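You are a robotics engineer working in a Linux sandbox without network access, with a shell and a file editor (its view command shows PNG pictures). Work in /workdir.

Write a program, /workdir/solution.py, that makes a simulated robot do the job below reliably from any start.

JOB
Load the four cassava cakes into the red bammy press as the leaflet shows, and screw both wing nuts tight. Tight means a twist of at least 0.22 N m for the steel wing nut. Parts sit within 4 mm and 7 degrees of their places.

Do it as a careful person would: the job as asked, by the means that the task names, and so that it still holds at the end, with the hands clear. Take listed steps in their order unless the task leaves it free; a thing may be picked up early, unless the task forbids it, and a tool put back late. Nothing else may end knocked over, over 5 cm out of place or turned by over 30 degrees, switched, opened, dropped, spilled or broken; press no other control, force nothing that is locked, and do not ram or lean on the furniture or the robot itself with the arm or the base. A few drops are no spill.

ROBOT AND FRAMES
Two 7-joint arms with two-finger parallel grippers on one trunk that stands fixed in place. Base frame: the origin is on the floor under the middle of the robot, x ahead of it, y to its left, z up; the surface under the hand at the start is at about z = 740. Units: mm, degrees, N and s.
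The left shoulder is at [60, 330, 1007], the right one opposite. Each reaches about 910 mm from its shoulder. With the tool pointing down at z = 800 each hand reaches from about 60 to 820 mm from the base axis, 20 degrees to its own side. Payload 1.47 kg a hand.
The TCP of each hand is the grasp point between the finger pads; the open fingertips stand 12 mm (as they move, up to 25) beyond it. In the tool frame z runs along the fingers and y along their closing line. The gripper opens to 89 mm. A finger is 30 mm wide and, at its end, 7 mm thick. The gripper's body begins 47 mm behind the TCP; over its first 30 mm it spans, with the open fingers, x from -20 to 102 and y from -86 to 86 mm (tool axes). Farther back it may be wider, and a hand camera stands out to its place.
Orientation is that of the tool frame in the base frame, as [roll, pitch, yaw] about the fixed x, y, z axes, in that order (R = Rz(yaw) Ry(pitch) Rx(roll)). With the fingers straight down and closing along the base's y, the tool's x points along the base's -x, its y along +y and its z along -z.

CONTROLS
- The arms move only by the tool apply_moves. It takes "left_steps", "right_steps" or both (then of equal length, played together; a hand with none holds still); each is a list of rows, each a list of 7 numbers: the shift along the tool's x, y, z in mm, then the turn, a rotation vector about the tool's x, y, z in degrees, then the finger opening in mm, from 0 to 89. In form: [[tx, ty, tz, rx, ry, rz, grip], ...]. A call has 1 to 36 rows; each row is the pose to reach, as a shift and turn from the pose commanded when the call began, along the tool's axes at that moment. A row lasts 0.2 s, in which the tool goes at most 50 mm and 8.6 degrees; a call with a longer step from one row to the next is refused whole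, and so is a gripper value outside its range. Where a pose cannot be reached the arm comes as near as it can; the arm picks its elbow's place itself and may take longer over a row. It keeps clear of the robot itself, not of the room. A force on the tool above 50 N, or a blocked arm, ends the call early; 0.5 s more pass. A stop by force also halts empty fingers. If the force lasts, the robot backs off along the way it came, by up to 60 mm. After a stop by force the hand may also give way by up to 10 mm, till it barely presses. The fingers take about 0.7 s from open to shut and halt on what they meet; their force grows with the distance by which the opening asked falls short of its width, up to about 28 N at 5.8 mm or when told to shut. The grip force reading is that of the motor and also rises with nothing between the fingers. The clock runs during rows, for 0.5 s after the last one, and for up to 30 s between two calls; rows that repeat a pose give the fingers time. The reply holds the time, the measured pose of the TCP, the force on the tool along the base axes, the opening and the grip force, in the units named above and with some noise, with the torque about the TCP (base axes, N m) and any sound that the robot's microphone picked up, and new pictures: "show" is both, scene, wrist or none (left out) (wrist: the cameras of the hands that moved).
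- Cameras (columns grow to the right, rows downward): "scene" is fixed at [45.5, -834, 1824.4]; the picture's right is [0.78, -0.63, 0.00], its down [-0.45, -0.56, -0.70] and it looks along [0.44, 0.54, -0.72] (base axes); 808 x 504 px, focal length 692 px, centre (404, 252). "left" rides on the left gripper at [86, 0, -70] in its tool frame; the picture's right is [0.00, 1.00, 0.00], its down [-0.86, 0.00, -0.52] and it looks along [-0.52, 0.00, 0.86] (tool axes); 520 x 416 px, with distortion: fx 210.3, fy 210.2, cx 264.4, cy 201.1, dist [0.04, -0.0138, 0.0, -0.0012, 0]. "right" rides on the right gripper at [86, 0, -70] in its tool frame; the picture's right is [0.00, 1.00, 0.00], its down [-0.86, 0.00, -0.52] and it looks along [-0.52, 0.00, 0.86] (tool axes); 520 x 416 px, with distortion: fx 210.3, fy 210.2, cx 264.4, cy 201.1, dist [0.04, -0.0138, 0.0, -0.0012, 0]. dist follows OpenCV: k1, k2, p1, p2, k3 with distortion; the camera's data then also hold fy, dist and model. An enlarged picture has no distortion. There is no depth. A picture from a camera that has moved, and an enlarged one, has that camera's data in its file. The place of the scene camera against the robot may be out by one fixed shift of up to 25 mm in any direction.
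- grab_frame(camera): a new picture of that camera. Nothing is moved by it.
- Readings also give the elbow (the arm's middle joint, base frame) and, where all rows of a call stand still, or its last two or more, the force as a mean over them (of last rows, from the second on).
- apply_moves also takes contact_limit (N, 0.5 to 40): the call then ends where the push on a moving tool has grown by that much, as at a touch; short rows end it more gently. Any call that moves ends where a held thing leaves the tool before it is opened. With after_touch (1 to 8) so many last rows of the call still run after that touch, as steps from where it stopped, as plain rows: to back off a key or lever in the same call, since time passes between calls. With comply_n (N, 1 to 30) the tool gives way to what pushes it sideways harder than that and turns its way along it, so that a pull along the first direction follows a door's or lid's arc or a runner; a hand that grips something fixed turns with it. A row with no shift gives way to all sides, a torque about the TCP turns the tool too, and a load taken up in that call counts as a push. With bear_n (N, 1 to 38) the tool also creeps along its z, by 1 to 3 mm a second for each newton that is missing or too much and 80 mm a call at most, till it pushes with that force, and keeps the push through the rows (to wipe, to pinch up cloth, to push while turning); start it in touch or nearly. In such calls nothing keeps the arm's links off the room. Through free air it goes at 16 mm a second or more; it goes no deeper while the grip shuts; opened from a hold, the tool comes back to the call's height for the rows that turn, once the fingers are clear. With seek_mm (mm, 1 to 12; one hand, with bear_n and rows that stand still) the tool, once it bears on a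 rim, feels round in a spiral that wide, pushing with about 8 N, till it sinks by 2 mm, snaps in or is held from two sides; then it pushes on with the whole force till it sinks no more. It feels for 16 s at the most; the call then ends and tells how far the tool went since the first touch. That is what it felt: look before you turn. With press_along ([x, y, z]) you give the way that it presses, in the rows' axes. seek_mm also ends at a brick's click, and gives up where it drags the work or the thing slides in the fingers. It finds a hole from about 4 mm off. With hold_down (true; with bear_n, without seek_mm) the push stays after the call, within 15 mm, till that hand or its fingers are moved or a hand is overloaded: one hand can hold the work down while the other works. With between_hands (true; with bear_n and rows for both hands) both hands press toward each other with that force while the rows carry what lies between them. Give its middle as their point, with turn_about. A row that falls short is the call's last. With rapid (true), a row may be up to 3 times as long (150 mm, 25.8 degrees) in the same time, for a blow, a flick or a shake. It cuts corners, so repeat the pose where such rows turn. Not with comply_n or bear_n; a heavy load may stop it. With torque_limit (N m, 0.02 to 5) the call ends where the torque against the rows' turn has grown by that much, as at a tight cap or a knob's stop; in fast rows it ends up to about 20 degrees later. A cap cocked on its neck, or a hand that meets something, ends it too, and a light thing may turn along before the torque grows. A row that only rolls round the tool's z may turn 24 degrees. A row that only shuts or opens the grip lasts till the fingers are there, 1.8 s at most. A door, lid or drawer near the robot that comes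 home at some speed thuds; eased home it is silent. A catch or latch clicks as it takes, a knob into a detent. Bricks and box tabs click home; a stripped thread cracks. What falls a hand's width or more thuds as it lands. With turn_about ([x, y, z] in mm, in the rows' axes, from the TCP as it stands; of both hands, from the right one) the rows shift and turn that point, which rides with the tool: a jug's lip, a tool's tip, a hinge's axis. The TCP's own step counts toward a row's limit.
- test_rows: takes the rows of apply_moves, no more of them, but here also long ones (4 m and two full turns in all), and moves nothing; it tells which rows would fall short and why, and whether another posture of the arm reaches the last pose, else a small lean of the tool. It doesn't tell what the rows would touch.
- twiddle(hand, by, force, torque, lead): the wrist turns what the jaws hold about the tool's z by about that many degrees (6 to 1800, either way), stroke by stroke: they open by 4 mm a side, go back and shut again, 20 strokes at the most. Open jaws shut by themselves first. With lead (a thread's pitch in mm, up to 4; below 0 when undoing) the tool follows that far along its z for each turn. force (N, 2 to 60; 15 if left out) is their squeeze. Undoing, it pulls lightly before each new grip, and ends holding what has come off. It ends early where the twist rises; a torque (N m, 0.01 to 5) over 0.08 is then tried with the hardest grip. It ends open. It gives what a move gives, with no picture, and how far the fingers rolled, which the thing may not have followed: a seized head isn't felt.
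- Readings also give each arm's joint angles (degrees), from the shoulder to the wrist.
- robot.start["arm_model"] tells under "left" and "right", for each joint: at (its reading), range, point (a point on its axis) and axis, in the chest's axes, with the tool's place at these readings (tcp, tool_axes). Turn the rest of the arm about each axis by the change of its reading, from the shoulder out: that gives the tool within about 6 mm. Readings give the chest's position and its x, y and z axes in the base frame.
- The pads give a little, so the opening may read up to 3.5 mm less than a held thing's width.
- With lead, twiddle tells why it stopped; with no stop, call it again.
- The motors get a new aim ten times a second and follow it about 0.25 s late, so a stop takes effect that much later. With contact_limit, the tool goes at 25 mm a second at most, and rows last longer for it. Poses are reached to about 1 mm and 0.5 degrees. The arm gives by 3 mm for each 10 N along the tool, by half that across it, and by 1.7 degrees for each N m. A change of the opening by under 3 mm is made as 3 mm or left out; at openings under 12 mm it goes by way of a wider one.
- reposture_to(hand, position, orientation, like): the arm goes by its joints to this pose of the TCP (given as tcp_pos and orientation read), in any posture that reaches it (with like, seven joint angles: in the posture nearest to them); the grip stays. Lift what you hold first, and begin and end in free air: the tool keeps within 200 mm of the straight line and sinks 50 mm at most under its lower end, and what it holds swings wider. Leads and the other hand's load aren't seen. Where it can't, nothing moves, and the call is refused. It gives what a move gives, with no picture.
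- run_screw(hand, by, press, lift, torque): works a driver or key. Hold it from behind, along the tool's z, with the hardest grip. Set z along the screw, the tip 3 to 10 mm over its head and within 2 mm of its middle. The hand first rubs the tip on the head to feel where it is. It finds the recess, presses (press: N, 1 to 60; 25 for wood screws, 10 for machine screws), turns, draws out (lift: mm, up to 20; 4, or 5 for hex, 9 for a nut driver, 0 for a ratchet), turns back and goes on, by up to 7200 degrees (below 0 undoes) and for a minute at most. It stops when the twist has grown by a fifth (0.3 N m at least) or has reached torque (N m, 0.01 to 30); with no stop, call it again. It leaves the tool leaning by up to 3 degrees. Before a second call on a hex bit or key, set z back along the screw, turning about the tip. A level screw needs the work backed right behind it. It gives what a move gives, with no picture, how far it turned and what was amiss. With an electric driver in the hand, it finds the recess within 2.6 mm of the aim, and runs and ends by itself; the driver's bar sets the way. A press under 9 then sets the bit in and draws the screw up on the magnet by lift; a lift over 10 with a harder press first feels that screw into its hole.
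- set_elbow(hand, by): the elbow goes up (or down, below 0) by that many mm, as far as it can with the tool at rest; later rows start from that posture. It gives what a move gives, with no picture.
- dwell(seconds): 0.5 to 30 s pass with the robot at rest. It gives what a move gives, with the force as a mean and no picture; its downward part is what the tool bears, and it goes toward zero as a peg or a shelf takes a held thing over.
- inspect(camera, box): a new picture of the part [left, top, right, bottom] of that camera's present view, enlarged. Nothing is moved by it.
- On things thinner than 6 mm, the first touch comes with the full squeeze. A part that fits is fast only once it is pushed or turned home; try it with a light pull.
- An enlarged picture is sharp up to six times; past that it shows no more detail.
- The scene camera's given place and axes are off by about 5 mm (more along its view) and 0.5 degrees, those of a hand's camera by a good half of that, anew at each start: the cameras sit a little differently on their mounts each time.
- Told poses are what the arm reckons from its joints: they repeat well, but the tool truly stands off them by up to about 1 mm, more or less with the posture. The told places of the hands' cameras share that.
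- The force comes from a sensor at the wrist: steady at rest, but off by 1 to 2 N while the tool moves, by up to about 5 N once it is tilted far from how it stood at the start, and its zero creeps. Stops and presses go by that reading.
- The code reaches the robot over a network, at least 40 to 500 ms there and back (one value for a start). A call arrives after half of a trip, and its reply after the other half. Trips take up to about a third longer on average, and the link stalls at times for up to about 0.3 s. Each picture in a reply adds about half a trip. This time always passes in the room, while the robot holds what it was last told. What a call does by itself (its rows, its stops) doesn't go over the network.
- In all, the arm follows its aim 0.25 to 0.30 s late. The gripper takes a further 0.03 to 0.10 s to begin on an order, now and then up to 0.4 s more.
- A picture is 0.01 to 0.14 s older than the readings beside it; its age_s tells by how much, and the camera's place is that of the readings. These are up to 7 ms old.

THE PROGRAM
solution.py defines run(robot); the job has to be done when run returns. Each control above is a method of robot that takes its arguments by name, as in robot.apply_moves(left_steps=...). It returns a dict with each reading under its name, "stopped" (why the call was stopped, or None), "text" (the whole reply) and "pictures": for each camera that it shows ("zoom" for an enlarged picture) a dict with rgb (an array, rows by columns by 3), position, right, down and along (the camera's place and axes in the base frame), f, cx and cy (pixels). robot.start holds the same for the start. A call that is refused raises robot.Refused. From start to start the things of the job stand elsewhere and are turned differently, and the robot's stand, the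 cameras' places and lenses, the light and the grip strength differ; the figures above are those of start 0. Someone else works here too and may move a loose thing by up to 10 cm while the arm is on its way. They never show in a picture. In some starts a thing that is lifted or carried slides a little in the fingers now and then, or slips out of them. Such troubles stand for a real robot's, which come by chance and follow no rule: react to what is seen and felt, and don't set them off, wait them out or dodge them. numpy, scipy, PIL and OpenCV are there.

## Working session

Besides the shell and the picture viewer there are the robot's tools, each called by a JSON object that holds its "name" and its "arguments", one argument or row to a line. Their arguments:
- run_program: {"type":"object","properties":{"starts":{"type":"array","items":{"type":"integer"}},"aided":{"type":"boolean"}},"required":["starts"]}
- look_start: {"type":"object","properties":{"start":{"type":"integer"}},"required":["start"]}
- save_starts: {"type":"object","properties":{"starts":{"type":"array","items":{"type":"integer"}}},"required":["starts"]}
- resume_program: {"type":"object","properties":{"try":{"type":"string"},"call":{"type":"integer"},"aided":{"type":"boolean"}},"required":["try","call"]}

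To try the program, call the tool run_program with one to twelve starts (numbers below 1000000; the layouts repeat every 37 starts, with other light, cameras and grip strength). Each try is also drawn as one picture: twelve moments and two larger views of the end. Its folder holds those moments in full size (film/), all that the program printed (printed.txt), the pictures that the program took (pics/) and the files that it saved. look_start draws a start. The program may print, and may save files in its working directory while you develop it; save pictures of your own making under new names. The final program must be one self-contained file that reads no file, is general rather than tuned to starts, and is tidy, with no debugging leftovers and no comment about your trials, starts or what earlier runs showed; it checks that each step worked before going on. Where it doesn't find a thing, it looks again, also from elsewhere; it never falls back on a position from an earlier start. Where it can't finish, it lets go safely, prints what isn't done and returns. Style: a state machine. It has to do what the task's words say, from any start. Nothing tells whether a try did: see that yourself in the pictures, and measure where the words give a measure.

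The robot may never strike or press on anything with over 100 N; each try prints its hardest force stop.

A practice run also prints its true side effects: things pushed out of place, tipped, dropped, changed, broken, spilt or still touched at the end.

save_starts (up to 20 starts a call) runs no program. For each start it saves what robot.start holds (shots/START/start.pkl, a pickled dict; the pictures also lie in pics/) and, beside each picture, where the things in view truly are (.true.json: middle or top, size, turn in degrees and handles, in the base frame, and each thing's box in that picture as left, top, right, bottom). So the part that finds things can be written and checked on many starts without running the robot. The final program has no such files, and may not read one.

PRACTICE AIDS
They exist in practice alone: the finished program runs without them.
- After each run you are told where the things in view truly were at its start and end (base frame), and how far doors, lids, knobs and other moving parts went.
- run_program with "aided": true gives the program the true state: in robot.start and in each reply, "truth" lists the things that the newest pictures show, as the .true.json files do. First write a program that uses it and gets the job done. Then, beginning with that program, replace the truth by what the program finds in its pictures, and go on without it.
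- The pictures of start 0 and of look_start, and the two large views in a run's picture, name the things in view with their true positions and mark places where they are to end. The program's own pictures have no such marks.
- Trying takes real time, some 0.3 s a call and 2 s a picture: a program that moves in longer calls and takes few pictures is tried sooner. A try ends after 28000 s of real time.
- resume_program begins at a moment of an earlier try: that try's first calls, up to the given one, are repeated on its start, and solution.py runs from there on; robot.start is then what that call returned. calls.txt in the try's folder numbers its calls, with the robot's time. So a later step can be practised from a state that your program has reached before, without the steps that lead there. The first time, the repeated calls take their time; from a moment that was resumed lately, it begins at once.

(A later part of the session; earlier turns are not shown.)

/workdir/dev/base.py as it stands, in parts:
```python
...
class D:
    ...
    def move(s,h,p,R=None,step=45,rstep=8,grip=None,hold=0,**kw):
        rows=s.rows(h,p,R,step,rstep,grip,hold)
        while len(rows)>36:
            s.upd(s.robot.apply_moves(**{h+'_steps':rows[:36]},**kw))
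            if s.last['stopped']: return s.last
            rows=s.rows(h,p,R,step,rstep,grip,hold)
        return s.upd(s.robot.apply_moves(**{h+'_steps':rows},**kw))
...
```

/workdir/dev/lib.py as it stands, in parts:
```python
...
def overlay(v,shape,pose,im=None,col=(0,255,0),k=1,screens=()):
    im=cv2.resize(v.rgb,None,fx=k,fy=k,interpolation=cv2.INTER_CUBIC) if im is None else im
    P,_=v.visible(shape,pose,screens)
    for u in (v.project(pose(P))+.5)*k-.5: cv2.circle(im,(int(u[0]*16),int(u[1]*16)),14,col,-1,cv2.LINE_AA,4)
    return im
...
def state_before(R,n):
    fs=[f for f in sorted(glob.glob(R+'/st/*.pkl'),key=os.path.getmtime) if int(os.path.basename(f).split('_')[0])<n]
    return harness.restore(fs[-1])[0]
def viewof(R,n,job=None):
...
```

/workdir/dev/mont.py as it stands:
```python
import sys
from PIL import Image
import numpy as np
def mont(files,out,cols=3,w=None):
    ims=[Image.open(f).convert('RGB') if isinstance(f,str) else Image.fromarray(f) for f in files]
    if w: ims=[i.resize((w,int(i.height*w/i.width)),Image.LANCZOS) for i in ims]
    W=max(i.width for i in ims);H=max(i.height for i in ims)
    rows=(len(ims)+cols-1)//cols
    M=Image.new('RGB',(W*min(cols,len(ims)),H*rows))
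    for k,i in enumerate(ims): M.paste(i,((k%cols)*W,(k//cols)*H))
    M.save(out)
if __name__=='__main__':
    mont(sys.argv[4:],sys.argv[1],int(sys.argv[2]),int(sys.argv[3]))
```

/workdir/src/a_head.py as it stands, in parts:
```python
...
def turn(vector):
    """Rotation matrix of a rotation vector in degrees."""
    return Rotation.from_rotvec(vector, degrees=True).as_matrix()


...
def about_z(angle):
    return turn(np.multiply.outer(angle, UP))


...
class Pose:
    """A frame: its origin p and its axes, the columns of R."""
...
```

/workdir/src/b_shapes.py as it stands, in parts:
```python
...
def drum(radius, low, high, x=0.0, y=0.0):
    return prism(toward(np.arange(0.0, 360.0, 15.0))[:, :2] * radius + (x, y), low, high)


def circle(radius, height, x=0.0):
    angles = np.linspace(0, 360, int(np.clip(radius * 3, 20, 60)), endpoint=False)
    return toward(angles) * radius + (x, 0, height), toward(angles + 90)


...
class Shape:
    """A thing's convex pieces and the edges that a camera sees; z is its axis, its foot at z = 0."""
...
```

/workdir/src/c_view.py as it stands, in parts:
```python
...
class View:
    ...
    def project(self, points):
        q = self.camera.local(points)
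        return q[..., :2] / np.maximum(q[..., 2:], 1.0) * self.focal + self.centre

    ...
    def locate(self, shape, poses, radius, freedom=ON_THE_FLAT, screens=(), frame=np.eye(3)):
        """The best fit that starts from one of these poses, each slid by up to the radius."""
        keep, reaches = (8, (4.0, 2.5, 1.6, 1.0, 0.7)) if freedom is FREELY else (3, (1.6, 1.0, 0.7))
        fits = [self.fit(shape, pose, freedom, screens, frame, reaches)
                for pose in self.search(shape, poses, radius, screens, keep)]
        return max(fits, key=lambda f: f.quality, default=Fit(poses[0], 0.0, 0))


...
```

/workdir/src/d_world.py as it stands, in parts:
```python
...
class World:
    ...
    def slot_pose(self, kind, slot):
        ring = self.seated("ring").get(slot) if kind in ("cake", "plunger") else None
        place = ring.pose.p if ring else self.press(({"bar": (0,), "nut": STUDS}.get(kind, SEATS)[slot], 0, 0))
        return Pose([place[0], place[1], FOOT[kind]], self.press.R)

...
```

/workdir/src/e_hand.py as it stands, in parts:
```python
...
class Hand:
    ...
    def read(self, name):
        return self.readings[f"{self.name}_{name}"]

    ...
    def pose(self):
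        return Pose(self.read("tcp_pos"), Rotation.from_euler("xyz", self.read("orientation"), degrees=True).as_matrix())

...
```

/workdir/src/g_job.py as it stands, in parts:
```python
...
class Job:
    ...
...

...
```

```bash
        inside = view.contains(pixels)
        votes += inside * test(*np.moveaxis(view.sample(soft / grey.astype(np.float32), pixels), -1, 0))
''','''        pixels = view.project(MAP + z * UP)
        inside = view.contains(pixels)
        votes += inside * test(*np.moveaxis(view.sample(view.field("colour"), pixels), -1, 0))
''')
s=s.replace('''class Part:''','''def coloured_like(view, kind, pose):
    """Whether the picture has the colour of this kind of part where the part would be."""
    covered = view.cover(SHAPES[kind].solids, pose)
    if not covered.any():
        return False
    red, _, blue = np.median(view.field("soft")[covered], axis=0) + 4
    low, high = {"plunger": (1.35, 9), "cake": (0.85, 1.6), "nut": (0.6, 1.45)}.get(kind, (0, 99))
    return low < red / blue < high


def foreign(view, bed, scale):
    """Mask of what lies on the red press or the brown bar and is not of its colour."""
    red, green, blue = np.moveaxis(np.log(view.field("colour")), -1, 0)
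    kernel = np.ones((int(5 * scale) + 1,) * 2, np.uint8)
    bed = cv2.erode(bed.astype(np.uint8), kernel) > 0
    if not bed.any():
        return bed
    pale = red - green < 0.35 * np.median((red - green)[bed])
    yellow = green - blue > np.median((green - blue)[bed]) + 0.25
    return cv2.morphologyEx((bed & (pale | yellow)).astype(np.uint8), cv2.MORPH_OPEN, kernel[::2, ::2]) > 0


def stood_up(pose, rest=0.0):
    """The pose turned about its foot, the shortest way, until it leans by no more than the rest."""
    return pose.turned(turn(unit(np.cross(pose.axis, UP)) * max(0.0, pose.lean - rest)), pose.p)


class Part:''')
s=s.replace('''SMALL = ("ring", "cake", "plunger", "nut")
''','''# In the press: the height of a part's foot, and of the rim that it has to pass.
FOOT = {"ring": PLATE_TOP, "cake": PLATE_TOP, "plunger": 782.0, "bar": 822.0, "nut": 846.6}
RIM = {"ring": RIM_TOP, "cake": 796.0, "plunger": 796.0, "bar": STUD_TOP, "nut": STUD_TOP}
''')
s=s.replace('''    def missing(self):''','''    def free_slots(self, kind):
        return [slot for slot in range(COUNT[kind]) if slot not in self.seated(kind)]

    def missing(self):''')
open('/workdir/src/d_world.py','w').write(s)

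sub('/workdir/src/e_hand.py',[
('''        place = self.shoulder + (240, 230 * self.side, 70)
        self.parking = Pose(place, tool_axes(heading(place - self.shoulder) + 60 * self.side, 0.0))''',
'''        place = self.shoulder + (500, 250 * self.side, 50)
        self.parking = Pose(place, tool_axes(heading(place - self.shoulder) + 90 * self.side, 0.0))'''),
("like=[-44.0, -8.0, 0.0, 110.0, 0.0, 78.0, -120.0]","like=[-27.0, 12.0, 0.0, 85.0, 0.0, 80.0, -90.0]"),
('''        if self.pose.gap(self.parking)[0] > 10:
            self.travel(self.parking)
        if self.winding > 20:
            self.untangle()''','''        if self.pose.gap(self.parking)[0] > 10 and not (self.winding > 20 and self.pose.p[2] > 1040):
            self.travel(self.parking)
        if self.winding > 20:
            self.untangle()'''),
])
s=open('/workdir/src/f_plan.py').read()
a=s.index("# In the press: the height"); b=s.index("FINGER_FLOOR = ")
s=s[:a]+"# How low the fingertips may go when a part is set in.\n"+s[b:]
a=s.index("def stood_up("); b=s.index("def holds(")
s=s[:a]+s[b:]
a=s.index("    def slot_pose(self"); b=s.index("    def stances(")
s=s[:a]+s[b:]
s=s.replace("self.slot_pose(","self.world.slot_pose(").replace("self.free_slots(","self.world.free_slots(")
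open('/workdir/src/f_plan.py','w').write(s)
sub('/workdir/src/f_plan.py',[
('''        found = [Hold(0, (0, 0, height), (1, 0, 0), width, lowest, 45, True)]
''','''        across = (1, 0, 0) if kind == "nut" or is_round(kind, pose) else np.cross(UP, pose.R[2])
        found = [Hold(0, (0, 0, height), across, width, lowest, 45, True)]
'''),
('''def holds(kind, pose):''','''def is_round(kind, pose):
    """Whether the part looks the same from all sides."""
    return kind not in ("nut", "bar") and pose.lean < 12


def holds(kind, pose):'''),
('''if kind == "bar" or (pose.lean < 25 and kind != "nut") else (-90, 90)''','''if kind == "bar" or is_round(kind, pose) else (-90, 90)'''),
('''turns = ALL_ROUND if pose.lean < 25 and part.kind not in ("nut", "bar") else np.zeros(1)''','''turns = ALL_ROUND if is_round(part.kind, pose) else np.zeros(1)'''),
('''    def onward(self, part, pose, spots):
        """The move that sets an upright part in, or that stands a fallen one up."""
        def goals(grip):
            if pose.lean < 25:
                return [self.slot_goal(part.kind, slot, grip) for slot in self.world.free_slots(part.kind)]
            options = [(rest, stood_up(pose, rest).R) for rest in (0, 8, 15, 22)]
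            options = [(rest, R) for rest, R in options if angle_between(R @ grip.tool.axis, -UP) < 47]
            return [self.table_goal(part, R, spot, grip, cost=cost + 1.5 * rest)
                    for rest, R in options[:2] for cost, spot in spots if grip.square]

        return self.best_move(part, pose, goals)
''','''    def standing_goals(self, part, pose, grip, spots):
        """Ways to put a part down so nearly upright that it settles on its foot."""
        options = [(rest, stood_up(pose, rest).R) for rest in (0, 8, 15, 22) + (30, 38) * (part.kind != "nut")]
        options = [(rest, R) for rest, R in options if angle_between(R @ grip.tool.axis, -UP) < 47]
        return [self.table_goal(part, R, spot, grip, cost=cost + 1.5 * rest)
                for rest, R in options[:2] for cost, spot in spots if grip.square]

    def onward(self, part, pose, spots):
        """The move that sets an upright part in, or that stands a fallen one up."""
        def goals(grip):
            if pose.lean < 25:
                return [self.slot_goal(part.kind, slot, grip) for slot in self.world.free_slots(part.kind)]
            return self.standing_goals(part, pose, grip, spots)

        return self.best_move(part, pose, goals)

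    def replan(self, move, held, to_slot):
        """A new goal for a part that has shifted in the fingers, or that would not go in."""
        self.known = {}
        hand, part, grip = move.hand, move.part, Grip(0, held.inverse(), move.width, True)
        pose = hand.pose @ held
        spots = self.spots(part, pose.p)[:6]
        choices = ([self.slot_goal(part.kind, move.slot, grip)] if to_slot else [],
                   self.standing_goals(part, pose, grip, spots),
                   [self.table_goal(part, pose.R, spot, grip, cost=cost) for cost, spot in spots])
        for goals in choices:
            moves = []
            for goal in goals:
                costs, positions, axes = self.stances(hand, goal.pose @ grip.tool, goal.pose.p, goal.turns, move.width + 8)
                costs = costs + goal.cost + 0.1 * np.abs(hand.twist_of(positions, axes) - hand.twist)
                best = costs.argmin()
                moves.append(move._replace(cost=costs[best], place=Pose(positions[best], axes[best]), slot=goal.slot))
            if any(np.isfinite(option.cost) for option in moves):
                return min(moves, key=lambda option: option.cost)
        return None

    def upright_stance(self, tool, turns, opening, without=None):
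        """The hand that best takes this tool pose, turned round its own axis, and the turned pose."""
        self.known, options = {}, []
        for hand in self.hands:
            costs, positions, axes = self.stances(hand, tool, tool.p, turns, opening, without)
            costs = (costs + 0.1 * np.abs(hand.twist_of(positions, axes) - 180 - 80 * hand.side)
                     + 0.02 * flat_distance(tool.p, hand.pose.p))
            options.append((costs.min(), hand, Pose(positions[costs.argmin()], axes[costs.argmin()])))
        cost, hand, pose = min(options, key=lambda option: option[0])
        if not np.isfinite(cost):
            raise Trouble("neither hand can stand upright there")
        return hand, pose
'''),
('''            slack = np.minimum(hand.slack(positions, axes), hand.slack(positions + 105 * UP, axes))''',
 '''            above = np.maximum(positions + 50 * UP, np.minimum(positions + 105 * UP, positions * (1, 1, 0) + 925 * UP))
            slack = np.minimum(hand.slack(positions, axes), hand.slack(above, axes))'''),
])
s=open('/workdir/src/f_plan.py').read()
a=s.index("    def plan(self, kind):")
s=s[:a]+'''    def roundabout(self, part):
        """A move over the table for a part that cannot go straight into the press."""
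        move = None if part.upright else self.onward(part, part.pose, self.spots(part, part.middle)[:5])
        return move or self.detour(part)

    def plan(self, kind):
        """The next move that brings a part of this kind nearer to its place, if there is one."""
        self.known = {}
        parts, slots = self.world.loose(kind), self.world.free_slots(kind)
        moves = [[self.best_move(part, part.pose, lambda grip: [self.slot_goal(kind, slot, grip)])
                  if part.upright else None for slot in slots] for part in parts]
        costs = np.array([[move.cost if move else 500 for move in row] for row in moves])
        chosen = [moves[i][j] for i, j in zip(*linear_sum_assignment(costs)) if moves[i][j]]
        if chosen:
            return min(chosen, key=lambda move: move.cost + 0.02 * flat_distance(move.pick.p, move.hand.pose.p))
        for way in (self.roundabout, self.make_room):
            for part in parts:
                move = way(part)
                if move:
                    return move
        return None

    def make_room(self, part):
        """A move that takes a neighbour away from a part that no grip fits."""
        def gap(other):
            return part.shape.distance(part.pose.local(other.middle[None]), 999)[0] - other.shape.size

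        for other in sorted((other for other in self.world.loose() if other is not part), key=gap)[:4]:
            if other.kind != "bar" and gap(other) < 60:
                far = [spot for _, spot in self.spots(other, other.middle)
                       if flat_distance(spot, part.middle) > part.shape.size + 120]
                move = self.best_move(other, other.pose, lambda grip: [
                    self.table_goal(other, other.pose.R, spot, grip) for spot in far[:5]])
                if move:
                    return move
        return None


'''
open('/workdir/src/f_plan.py','w').write(s)
EOF
cat > src/g_job.py <<'EOF'
# ---------------------------------------------------------------- the job

# Places on the table over which the hands look, and the halves of the picture that they enlarge.
SURVEY = {"left": ((470, 260), (770, 220)), "right": ((480, -130), (780, -170), (720, -540), (460, -520))}
SURVEY_TWISTS = ((18.0, 25.0), (310.0, 320.0), (50.0, 65.0), (160.0, 180.0, 200.0))
TILES = ((10, 15, 270, 223), (250, 15, 510, 223))
ANY_TWIST = np.arange(40.0, 321.0, 20.0)

CAKE_OPENING = 37.0
# How far over its seat a part's foot may stop and still be in.
SEATING = {"ring": 3.0, "cake": 3.5, "plunger": 5.0, "bar": 4.0, "nut": 1.8}
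TIGHT = 0.35
# The job is given up after so many steps in which no part has gone in.
PATIENCE = 70


class Job:
    """The state machine: each state does one step and gives the name of the next."""

    def __init__(self, robot):
        self.robot, self.world, readings = robot, World(), dict(robot.start)
        self.hands = [Hand(robot, name, readings, self.world) for name in ("right", "left")]
        self.planner = Planner(self.world, self.hands)
        self.hand, self.move, self.held = self.hands[0], None, None
        self.focus, self.lost, self.wedged = None, None, None
        self.surveys, self.steps, self.misses, self.nudges = 0, 0, 0, 0
        self.tight = set()

    def run(self, state="survey"):
        while state:
            stage(self, state)  #dev
            self.steps += 1
            try:
                state = getattr(self, state)() if self.steps < PATIENCE else None
            except (Trouble, self.robot.Refused) as trouble:
                print(f"Step '{state}' did not work out: {trouble}")
                note("TROUBLE", trouble)  #dev
                state = "recover" if state != "recover" else "choose" if self.held is None else "carry"
        self.finish()

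    def use(self, hand):
        """Gives this hand the table to itself."""
        for other in self.hands:
            if other is not hand:
                other.park()
        if hand.winding > (60 if hand is self.hand and self.surveys else 20):
            hand.park()
        self.hand = hand

    def seat(self, part):
        """Books a part as being in its place."""
        self.world.parts = [other for other in self.world.parts
                            if other.slot is not None or np.linalg.norm(other.middle - part.middle) > 15] + [part]
        self.steps, self.nudges, self.planner.spoilt = 0, 0, []

    # Finding

    def survey(self):
        """Looks over the whole table, and measures the cameras on the press the first time."""
        views, twists = [], SURVEY_TWISTS[self.surveys % len(SURVEY_TWISTS)]
        self.steps += 12
        for hand in reversed(self.hands):
            self.use(hand)
            for point in SURVEY[hand.name]:
                pose = hand.viewpoint(np.array([*point, TABLE]), 420, twists, 10)
                if pose:
                    hand.travel(pose, 89)
                    views += [(hand, hand.view(tile)) for tile in TILES]
        self.surveys += 1
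        if not all(hand.calibrated for hand in self.hands):
            self.world.find_large_things([view for _, view in views])
            if "press" not in self.world.fixtures:
                return "survey"
            for hand in self.hands:
                if not hand.calibrated:
                    self.use(hand)
                    hand.calibrate(0.7 if any(other.calibrated for other in self.hands) else 8)
                    note("calibrated", hand.name, hand.calibrated, hand.correction, self.world.press.p)  #dev
        views = [view.correct(hand.correction) for hand, view in views]
        self.world.find_large_things(views)
        for view in views:
            self.world.observe(view)
        for view, kind in product(views, self.world.missing()):
            if kind != "bar":
                self.world.find_small_things(view, kind)
        note("missing", self.world.missing(), " ".join(f"{p.kind[0]}{p.middle[:2].round().astype(int)}{round(p.pose.lean)}" for p in self.world.loose()))  #dev
        return "choose"

    def search(self):
        """Looks round the place where a part was lost, from up to three sides."""
        kind, twists = self.lost, ANY_TWIST
        for distance, radius in ((230, 125), (330, 190), (230, 125)):
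            options = [(hand, hand.viewpoint(self.focus, distance, twists))
                       for hand in sorted(self.hands, key=lambda hand: hand is not self.hand)]
            hand, pose = next((option for option in options if option[1]), (None, None))
            if hand is None:
                continue
            self.use(hand)
            hand.travel(pose, 89)
            twists = twists[np.abs(twists - hand.twist) > 50]
            view = hand.look(self.focus, radius)
            draw(view, SHAPES["press"], self.world.press)  #dev
            for slot in self.world.free_slots(kind) if kind == self.next_kind() else ():
                part = self.world.in_slot(view, kind, slot)
                if part:
                    self.seat(part)
                elif kind == "cake" and self.world.filled(view, slot) and self.nudges < 4:
                    self.wedged = slot
                    return "nudge"
            self.world.observe(view)
            if kind != "bar":
                self.world.find_small_things(view, kind)
            note("missing", self.world.missing())  #dev
            if kind not in self.world.missing() or not len(twists):
                break
        return "choose"

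    def next_kind(self):
        return next((kind for kind in COUNT if self.world.free_slots(kind)), None)

    def choose(self):
        kind = self.next_kind()
        if kind is None:
            return "screw"
        self.move = self.planner.plan(kind) if self.world.loose(kind) else None
        if self.move is None:
            return "survey"
        self.misses = 0
        note("move", self.move.part.kind, self.move.hand.name, self.move.slot, round(self.move.cost), self.move.part.middle, round(self.move.part.pose.lean), "tilt", round(180 - self.move.pick.lean), round(180 - self.move.place.lean))  #dev
        return "fetch"

    # Moving a part

    def fetch(self):
        """Looks at the part from close by, and takes it."""
        move, hand, part = self.move, self.move.hand, self.move.part
        self.focus, self.lost = part.middle, part.kind
        if is_round(part.kind, part.pose):
            part.pose = Pose(part.pose.p, about_z(heading(move.pick.R[:, 1]) - 90))
        grip = part.pose.inverse() @ move.pick
        self.planner.spoilt.append(move.pick)
        self.use(hand)
        hand.travel(move.pick.raised(HOVER), move.opening)
        part.sharpness = 0.0
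        view = hand.look(part.middle, 95)
        self.world.observe(view)
        draw(view, part.shape, part.pose)  #dev
        if part not in self.world.parts:
            return "search" if part.kind in self.world.missing() else "choose"
        pick = part.pose @ grip
        around, above = hand.gaps(pick.p[None], pick.R[None], move.opening, part)
        note("pick shift", pick.p - move.pick.p, round(pick.gap(move.pick)[1]), part.last_view is view, "gap", round(around.min(), 1))  #dev
        if part.last_view is not view or around.min() < 0 or above.min() < -0.5 or pick.gap(move.pick)[1] > 15:
            return "choose"
        hand.go_straight(pick.raised(42))
        hand.settle(pick.raised(42), 0.7)
        if hand.lower(pick, 6, 4) > 2:
            raise Trouble(f"the fingers met something on their way to the {part.kind}")
        hand.set_opening(CAKE_OPENING if part.kind == "cake" else move.width - 9, rows=3)
        self.world.parts.remove(part)
        if part.kind != "cake" and not -6 < hand.read("opening") - move.width < 3:
            raise Trouble(f"the fingers missed the {part.kind}")
        across = hand.pose.R[:, 1]
        self.held = hand.pose.inverse() @ part.pose.shifted(across * dot(hand.pose.p - pick.p, across))
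        return "carry"

    def carry(self):
        move, part = self.move, self.move.part
        foot = (move.place @ self.held).p[2]
        above = 50 if move.slot is None else RIM[part.kind] + 22 - foot
        self.hand.travel(move.place.raised(above), load=self.held(skin(part.shape.solids, 12)))
        return "set_down" if move.slot is None else "set_in"

    def measure_held(self):
        """Finds how the part sits in the fingers now; gives the picture, and whether it has shifted."""
        hand, kind = self.hand, self.move.part.kind
        tool, shape = hand.pose, SHAPES["squeezed cake" if kind == "cake" and self.move.width > 30 else kind]
        expected, freedom = tool @ self.held, (3, 0.7, 3, 1.5, 6, 0.1 if kind == "cake" else 2)
        if kind == "bar":
            view = hand.look(expected((np.sign(expected.local(tool.p)[0]) * 125, 0, 0)), 80)
        else:
            view = hand.look(expected(shape.middle) - 14 * UP, 56)
        fit = view.fit(shape, expected, freedom, frame=tool.R, reaches=(2.5, 1.6, 1.0, 0.7))
        if fit.quality < 0.8:
            poses = [expected.turned(turn(angle * tool.R[:, 1]), tool.p).raised(-drop)
                     for angle in range(-24, 25, 6) for drop in np.arange(0, 13, 1.5)]
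            fit = max(fit, view.locate(shape, poses, 3, freedom, frame=tool.R), key=lambda fit: fit.quality)
        note("held", round(fit.quality, 2), fit.count, tool.local(fit.pose.p) - self.held.p, "lean", round(fit.pose.lean, 1))  #dev
        draw(view, shape, fit.pose)  #dev
        if fit.quality < 0.5 or not coloured_like(view, kind, fit.pose) or hand.read("gripper_force") < 0.6:
            raise Trouble(f"the {kind} is not in the fingers as it was")
        self.held = tool.inverse() @ fit.pose
        return view, angle_between(fit.pose.axis, expected.axis) > 6

    def measure_target(self, view, pose):
        """How far the place of the held part lies off its reckoned pose, as this view shows it."""
        part, slot = self.move.part, self.move.slot
        if part.kind == "ring":
            shape, start = SHAPES["seat"], Pose([*pose.p[:2], RIM_TOP])
        elif part.kind in ("cake", "plunger"):
            shape, start = SHAPES["ring"], Pose([*pose.p[:2], PLATE_TOP])
        else:
            shape, start = SHAPES["stud"], Pose(min((self.world.press((x, 0, STUD_TOP - TABLE)) for x in STUDS),
                                                    key=lambda stud: flat_distance(stud, view.eye)))
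        screens = [(part.shape, self.hand.pose @ self.held)] + [
            (other.shape, other.pose) for other in self.world.parts
            if other.slot is not None and (other.slot != slot or other.kind != "ring")]
        fit = view.fit(shape, start, (3, 3, 0.8, 0.01, 0.01, 0.01), screens, reaches=(2.0, 1.2, 0.7))
        note("target", round(fit.quality, 2), fit.count, fit.pose.p - start.p)  #dev
        draw(view, shape, fit.pose, screens, True)  #dev
        return fit.pose.p - start.p if fit.quality > 0.4 else np.zeros(3)

    def change_goal(self, to_slot):
        move = self.planner.replan(self.move, self.held, to_slot)
        note("new goal", move and (move.slot, move.place.p, round(180 - move.place.lean)))  #dev
        self.move = move or self.move
        return "carry"

    def set_in(self):
        """Lines the part up with its place by one picture of both, and lowers it gently."""
        hand, move, kind = self.hand, self.move, self.move.part.kind
        view, shifted = self.measure_held()
        if shifted:
            return self.change_goal(True)
        seat = self.world.slot_pose(kind, move.slot)
        seat = seat.shifted(self.measure_target(view, seat))
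        held = stood_up(hand.pose @ self.held)
        yaw = wrap(2 * (heading(seat.R[:, 0]) - heading(held.R[:, 0]))) / 2 if kind == "bar" else 0.0
        place = Pose(seat.p, about_z(yaw) @ held.R) @ self.held.inverse()
        entry = place.raised(RIM[kind] + 3 - FOOT[kind])
        hand.go_straight(entry, 6)
        hand.settle(entry)
        lift = max(0.0, FINGER_FLOOR[kind] - lowest_finger(place, move.width))
        force, step = (2.5, 0.7) if kind == "cake" else (4, 0.7 if kind == "nut" else 1.5)
        hand.lower(place.raised(lift or -2), force, step)
        note("lowered: off", hand.pose.p - place.raised(lift).p, "lift", round(lift, 1))  #dev
        if kind != "cake" and hand.pose.p[2] - place.p[2] - lift > SEATING[kind]:
            hand.seek(4)
            note("sought: off", hand.pose.p - place.raised(lift).p)  #dev
        if hand.pose.p[2] - place.p[2] - lift > SEATING[kind]:
            self.misses += 1
            raise Trouble(f"the {kind} does not go in")
        return "release"

    def set_down(self):
        """Puts the part on the table, to be taken again in a better way."""
        hand, move, part = self.hand, self.move, self.move.part
        if self.measure_held()[1]:
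            return self.change_goal(False)
        held = move.place @ self.held
        floor = self.world.floor(held.p)
        height = min(held(part.shape.corners)[:, 2].min(), lowest_finger(move.place, move.width) - 1.5) - floor
        hand.go_straight(move.place.raised(7 - height), 12)
        left = hand.lower(move.place.raised(-0.5 - height), 3, 1.0)
        note("set down: left", round(left, 1))  #dev
        held = hand.pose @ self.held
        pose = part.shape.resting(stood_up(held).R if held.lean < 42 else held.R, held(part.shape.middle), floor)
        self.world.parts.append(Part(part.kind, pose))
        return "release"

    def release(self):
        hand = self.hand
        self.focus = (hand.pose @ self.held)(self.move.part.shape.middle)
        hand.set_opening(self.move.width + 8)
        self.held, start = None, hand.pose
        hand.go(straight(start, start.raised(12), 4) + straight(start.raised(12), start.raised(60), 16))
        return "check"

    def check(self):
        """Looks whether the part has stayed where it was let go."""
        kind, slot = self.move.part.kind, self.move.slot
        if slot is None:
            self.world.observe(self.hand.look(self.focus, 95))
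            return "search" if kind in self.world.missing() else "choose"
        seat = self.world.slot_pose(kind, slot)
        view = self.hand.look(seat(SHAPES[kind].middle), 200 if kind == "bar" else 50)
        part = self.world.in_slot(view, kind, slot)
        if part:
            self.seat(part)
            return "choose"
        if kind == "cake" and self.world.filled(view, slot):
            self.wedged = slot
            return "nudge"
        return "search"

    def nudge(self):
        """Presses a cake that is wedged in its ring down flat, lightly, with the shut fingers."""
        seat = self.world.slot_pose("cake", self.wedged)
        flat = Pose([*seat.p[:2], FOOT["plunger"] + fingertip(0)], tool_axes(0.0, 0.0))
        hand, tool = self.planner.upright_stance(flat.raised(30), ALL_ROUND, 20)
        self.nudges += 1
        self.use(hand)
        hand.travel(tool, 0)
        hand.settle(tool)
        left = hand.lower(tool.raised(-31), min(3 + self.nudges, 5.5), 0.7)
        note("nudged: left", round(left, 1))  #dev
        hand.go_straight(tool.raised(25), 12)
        hand.set_opening(70)
        part = self.world.in_slot(hand.look(seat.p + 15 * UP, 50), "cake", self.wedged)
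        if part:
            self.seat(part)
            return "choose"
        self.focus, self.lost = seat.p, "cake"
        return "search"

    def recover(self):
        """Draws back, and looks whether the part is still in the fingers."""
        hand = self.hand
        if self.held is not None:
            self.focus = (hand.pose @ self.held).p * (1, 1, 0) + PLATE_TOP * UP
            try:
                if hand.read("gripper_force") > 0.6:
                    hand.follow(straight(hand.pose, hand.pose.raised(32), 6))
                shifted = self.measure_held()[1]
                if shifted or self.misses >= 2:
                    return self.change_goal(self.move.slot is not None and self.misses < 2)
                return "carry"
            except Trouble:
                self.held = None
        if hand.asked < 80:
            hand.set_opening(max(hand.asked, hand.read("opening")) + 12)
        hand.follow(straight(hand.pose, hand.pose.raised(np.clip(940 - hand.pose.p[2], 10, HOVER)), 10))
        return "search" if self.lost in self.world.missing() else "choose"

    # Screwing

    def measure_nut(self, nut):
        view = self.hand.look(nut.middle, 40)
        poses = [Pose(nut.pose.p, about_z(angle)).raised(rise) for angle in range(0, 180, 10) for rise in (-2, 0, 2)]
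        fit = view.locate(nut.shape, poses, 2, (1.5, 1.5, 3, 2, 2, 20))
        note("nut", round(fit.quality, 2), fit.count, fit.pose.p, round(heading(fit.pose.R[:, 0])), "lean", round(fit.pose.lean, 1))  #dev
        draw(view, nut.shape, fit.pose)  #dev
        nut.pose = stood_up(fit.pose)

    def over_nut(self, nut):
        height, lowest, width = HOLD["nut"]
        tool = grip_pose(nut.pose((0, 0, height)), heading(nut.pose.R[:, 0]) + 90, 0, nut.pose.p[2] + lowest, width)
        return self.planner.upright_stance(tool, np.array([0.0, 180.0]), 52, nut)

    def turn_nut(self, slot, by):
        nut = self.world.seated("nut")[slot]
        hand, tool = self.over_nut(nut)
        self.use(hand)
        hand.travel(tool.raised(45), 52)
        self.measure_nut(nut)
        tool = self.over_nut(nut)[1]
        hand.go_straight(tool.raised(24), 10)
        hand.settle(tool.raised(24))
        if hand.lower(tool, 5, 3) > 2:
            raise Trouble("the fingers met something on their way to the nut")
        reply = hand.command("twiddle", hand=hand.name, by=by, lead=THREAD_PITCH, torque=TIGHT)
        note(reply["text"][:400].replace("\n", " | "))  #dev
        hand.asked = hand.read("opening")
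        nut.pose = hand.pose @ tool.inverse() @ nut.pose
        hand.go_straight(hand.pose.raised(45), 10)
        self.measure_nut(nut)

    def screw(self):
        for slot in (0, 1):
            self.turn_nut(slot, 1440)
        return "tighten"

    def tighten(self):
        for slot in (1, 0, 1, 0):
            self.turn_nut(slot, 1440)
        return None

    def finish(self):
        for hand in self.hands:
            hand.park()


def run(robot):
    Job(robot).run()
EOF
cat > /tmp/t1.py <<'EOF'
exec(open('/workdir/dev/lib.py').read())
note=lambda *a:print(*a); draw=lambda *a:None
R='/workdir/runs/015_start0'; ims=[]
job=state_before(R,122); w=job.world
for p in w.parts: p.propped=False
for n in (122,):
    v=viewof(R,n,job); t=time.time(); w.observe(v); print(w.missing(),time.time()-t)
    print([(a.round(),round(s)) for a,s in w.patches(v)])
    w.find_small_things(v,'cake'); print(w.missing(),time.time()-t)
    im=v.rgb.copy(); im[w.clutter(v)]=(255,0,255)
    for p in w.loose(): im=overlay(v,p.shape,p.pose,im)
    ims.append(im)
for n in (130,144,160):
    job=state_before(R,n); w=job.world; v=viewof(R,n,job)
    for p in w.parts: p.propped=False
    print(n,[w.filled(v,s) for s in range(4)],[bool(w.in_slot(v,'cake',s)) for s in w.free_slots('cake')])
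    im=v.rgb.copy(); im[w.clutter(v)]=(255,0,255); ims.append(im)
mont(ims,'/tmp/m.png',2)
EOF
python /tmp/t1.py; sed -i 's/pl.free_slots/w.free_slots/' dev/plantest.py; python dev/plantest.py 0 5 9 13
```

```text
['cake'] 0.8469994068145752
[(array([ 706., -358.,  758.]), 23), (array([ 790., -266.,  758.]), 15)]
propped cake 744.0 0.45 124 [ 700.6  -345.41  754.68] 19 gap -1.9
propped cake 763.0 0.43 115 [ 696.61 -334.82  773.93] 23 gap 4.9
propped cake 744.0 0.0 44 [ 793.55 -252.4   764.96] 58 gap -11.3
propped cake 763.0 0.0 27 [ 787.95 -247.75  778.71] 50 gap -1.7
['cake'] 2.279376268386841
in slot cake 0 0.0 0 [0. 0. 0.] lean 0.0
in slot cake 2 0.28 57 [ 2.56 -0.45  0.47] lean 0.0
in slot cake 3 0.38 87 [1.13 0.45 0.38] lean 0.2
130 [False, np.True_, np.False_, np.False_] [False, False, False]
in slot cake 0 0.0 0 [0. 0. 0.] lean 0.0
in slot cake 2 0.64 87 [ 0.77 -2.62 -0.59] lean 0.4
in slot cake 3 0.66 50 [ 0.98 -0.74 -0.25] lean 0.1
144 [False, np.True_, np.True_, np.False_] [False, False, False]
in slot cake 0 0.5 103 [ 1.13 -0.88  1.75] lean 0.2
in slot cake 3 0.0 0 [0. 0. 0.] lean 0.0
160 [np.True_, np.True_, False, False] [False, False]
0 (592, -71) rL>2(0)13^60 rL>3(0)13^132 rL>1(0)18^72 rR>0(0)13^84 cR>1(0)16^74 cR>3(0)16^74 cR>0(0)16^120 cR>2(0)16^74 pR>0(10)19^78 pR>1(10)20^96 pR>2(10)21^78 pL>3(10)18^78 bR>0(0)22^132 nR>0(0)6^132 nL>1(-10)7^132 tmax 0.3
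5 (662, -141) rL>3(10)17^132 rL>2(20)16^84 rR>0(0)17^60 rR>1(-10)21^132 cR>1(0)16^74 cR>2(0)16^74 cR>0(0)16^120 cR>3(0)16^74 pL>3(-10)20^132 pL>2(20)24^96 pR>1(0)26^78 pR>0(-20)22^96 bR>0(0)19^132 nR>1(-10)7^132 nL>T(-0)43^60 nL>T(38/-44)46^60 nR>0(-10)10^131 tmax 1.1
9 (592, -71) rL>2(0)13^60 rL>3(0)13^132 rL>1(10)16^72 rL>0(10)18^72 cR>1(0)16^74 cR>3(0)16^74 cR>2(0)16^74 cR>0(0)16^120 pR>2(10)18^78 pR>0(10)18^78 pR>1(-10)20^78 pL>3(20)22^78 bR>0(0)20^132 nL>T(-30/38)65^60 nL>1(0)0^131 nR>T(0)52^60 nR>T(38/-44)51^60 nR>0(0)4^131 tmax 1.2
13 (662, -141) rL>3(10)17^132 rL>2(20)17^84 rR>1(0)13^72 rR>0(20)22^72 cR>1(10)16^74 cR>0(10)15^74 cR>3(0)17^74 cR>2(20)20^74 pR>1(10)18^78 pR>0(20)21^96 pL>3(-10)19^132 pL>2(-20)22^96 bR>0(0)21^132 nR>1(-10)7^132 nL>T(-45)70^60 nL>T(38/-44)46^60 nR>0(-10)10^131 tmax 1.2
```

View /tmp/m.png

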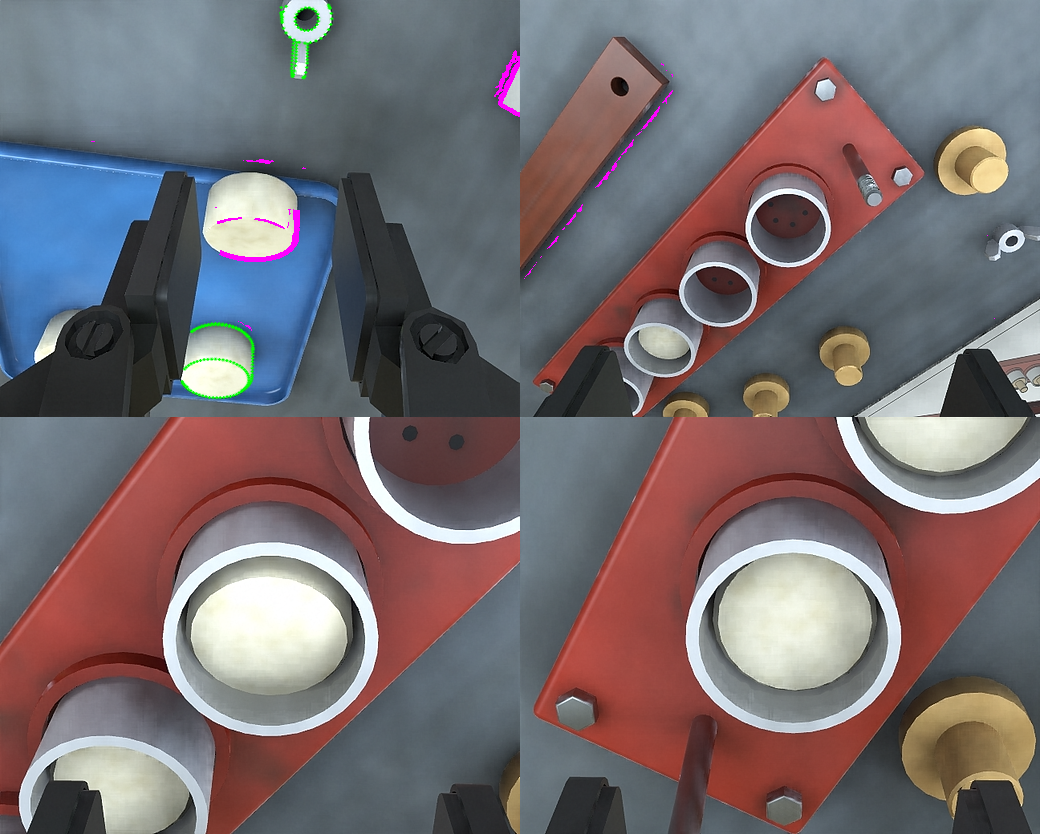

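```bash
cd /workdir; cat > /tmp/t1.py <<'EOF'
exec(open('/workdir/dev/lib.py').read())
note=lambda *a:print(*a); draw=lambda *a:None
top=Shape([drum(19.3,0,22)],[circle(19.2,22)])
for R,n,lab in [('013',115,'flat'),('014',115,'flat'),('015',114,'flat'),('015',160,'flat'),('013',132,'jam'),('013',148,'jam'),('013',164,'jam'),('015',144,'jam15')]:
    R=glob.glob(f'/workdir/runs/{R}*')[0]
    job=state_before(R,n); v=viewof(R,n,job); w=job.world; seat=w.slot_pose('cake',job.move.slot)
    sc=[(p.shape,p.pose) for p in w.parts if p.slot is not None]
    f=v.locate(top,[seat],2.5,(2,2,1,1,1,.01),sc); g=v.locate(top,[seat],2.5,(3,3,5,15,15,.01),sc)
    print(lab,round(f.quality,2),f.count,f.pose.p-seat.p,'free',round(g.quality,2),g.pose.p-seat.p,round(g.pose.lean,1))
R='/workdir/runs/015_start0'; job=state_before(R,122); v=viewof(R,122,job); ims=[]
for sh in (SHAPES['cake'],Shape(SHAPES['cake'].solids,SHAPES['cake'].edges,[(20.9,2,20)])):
  for z in (755,761):
    Rm=about_z(0.)@turn([19,0,0]); best=None
    poses=[Pose(np.array([700,-345,z])-Rm@sh.middle,Rm) for Rm in [about_z(a)@turn([19,0,0]) for a in range(0,360,20)]]
    f=v.locate(sh,poses,8,(20,20,.5,20,20,.01)); print(z,f.quality,f.pose(sh.middle),f.pose.lean)
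    im=overlay(v,sh,f.pose,k=3); c=(v.project(f.pose(sh.middle))*3).astype(int); ims.append(im[c[1]-180:c[1]+180,c[0]-180:c[0]+180])
mont(ims,'/tmp/m.png',4)
EOF
python /tmp/t1.py
```

```text
flat 1.0 47 [-0.28  1.77  1.47] free 1.0 [-0.42  1.98  2.31] 0.5
flat 0.95 41 [-1.6  -0.33  0.85] free 0.95 [-1.8   0.2   2.04] 0.7
flat 0.94 47 [ 0.62 -0.52  1.09] free 0.96 [0.27 0.09 2.04] 0.5
flat 0.98 57 [ 2.27 -1.01  1.09] free 1.0 [ 1.72 -0.02  2.5 ] 1.7
jam 0.26 35 [0.87 0.56 0.07] free 0.29 [ 0.58 -0.08  0.46] 5.4
jam 0.56 57 [ 0.71  0.35 -0.21] free 0.51 [2.55 2.29 2.34] 7.2
jam 0.64 55 [-0.1   0.46  0.55] free 0.59 [-1.13  0.34  2.44] 2.5
jam15 0.67 57 [ 1.15 -2.33 -0.11] free 0.7 [ 0.32 -1.    2.69] 1.0
755 0.6690140845070423 [ 700.45 -348.89  755.55] 14.063946592964186
761 0.6595744680851063 [ 699.82 -344.54  760.75] 18.771022831479403
755 0.7222222222222222 [ 700.54 -348.88  755.53] 14.012243398478637
761 0.625 [ 700.28 -344.61  760.68] 18.585773255478365
```

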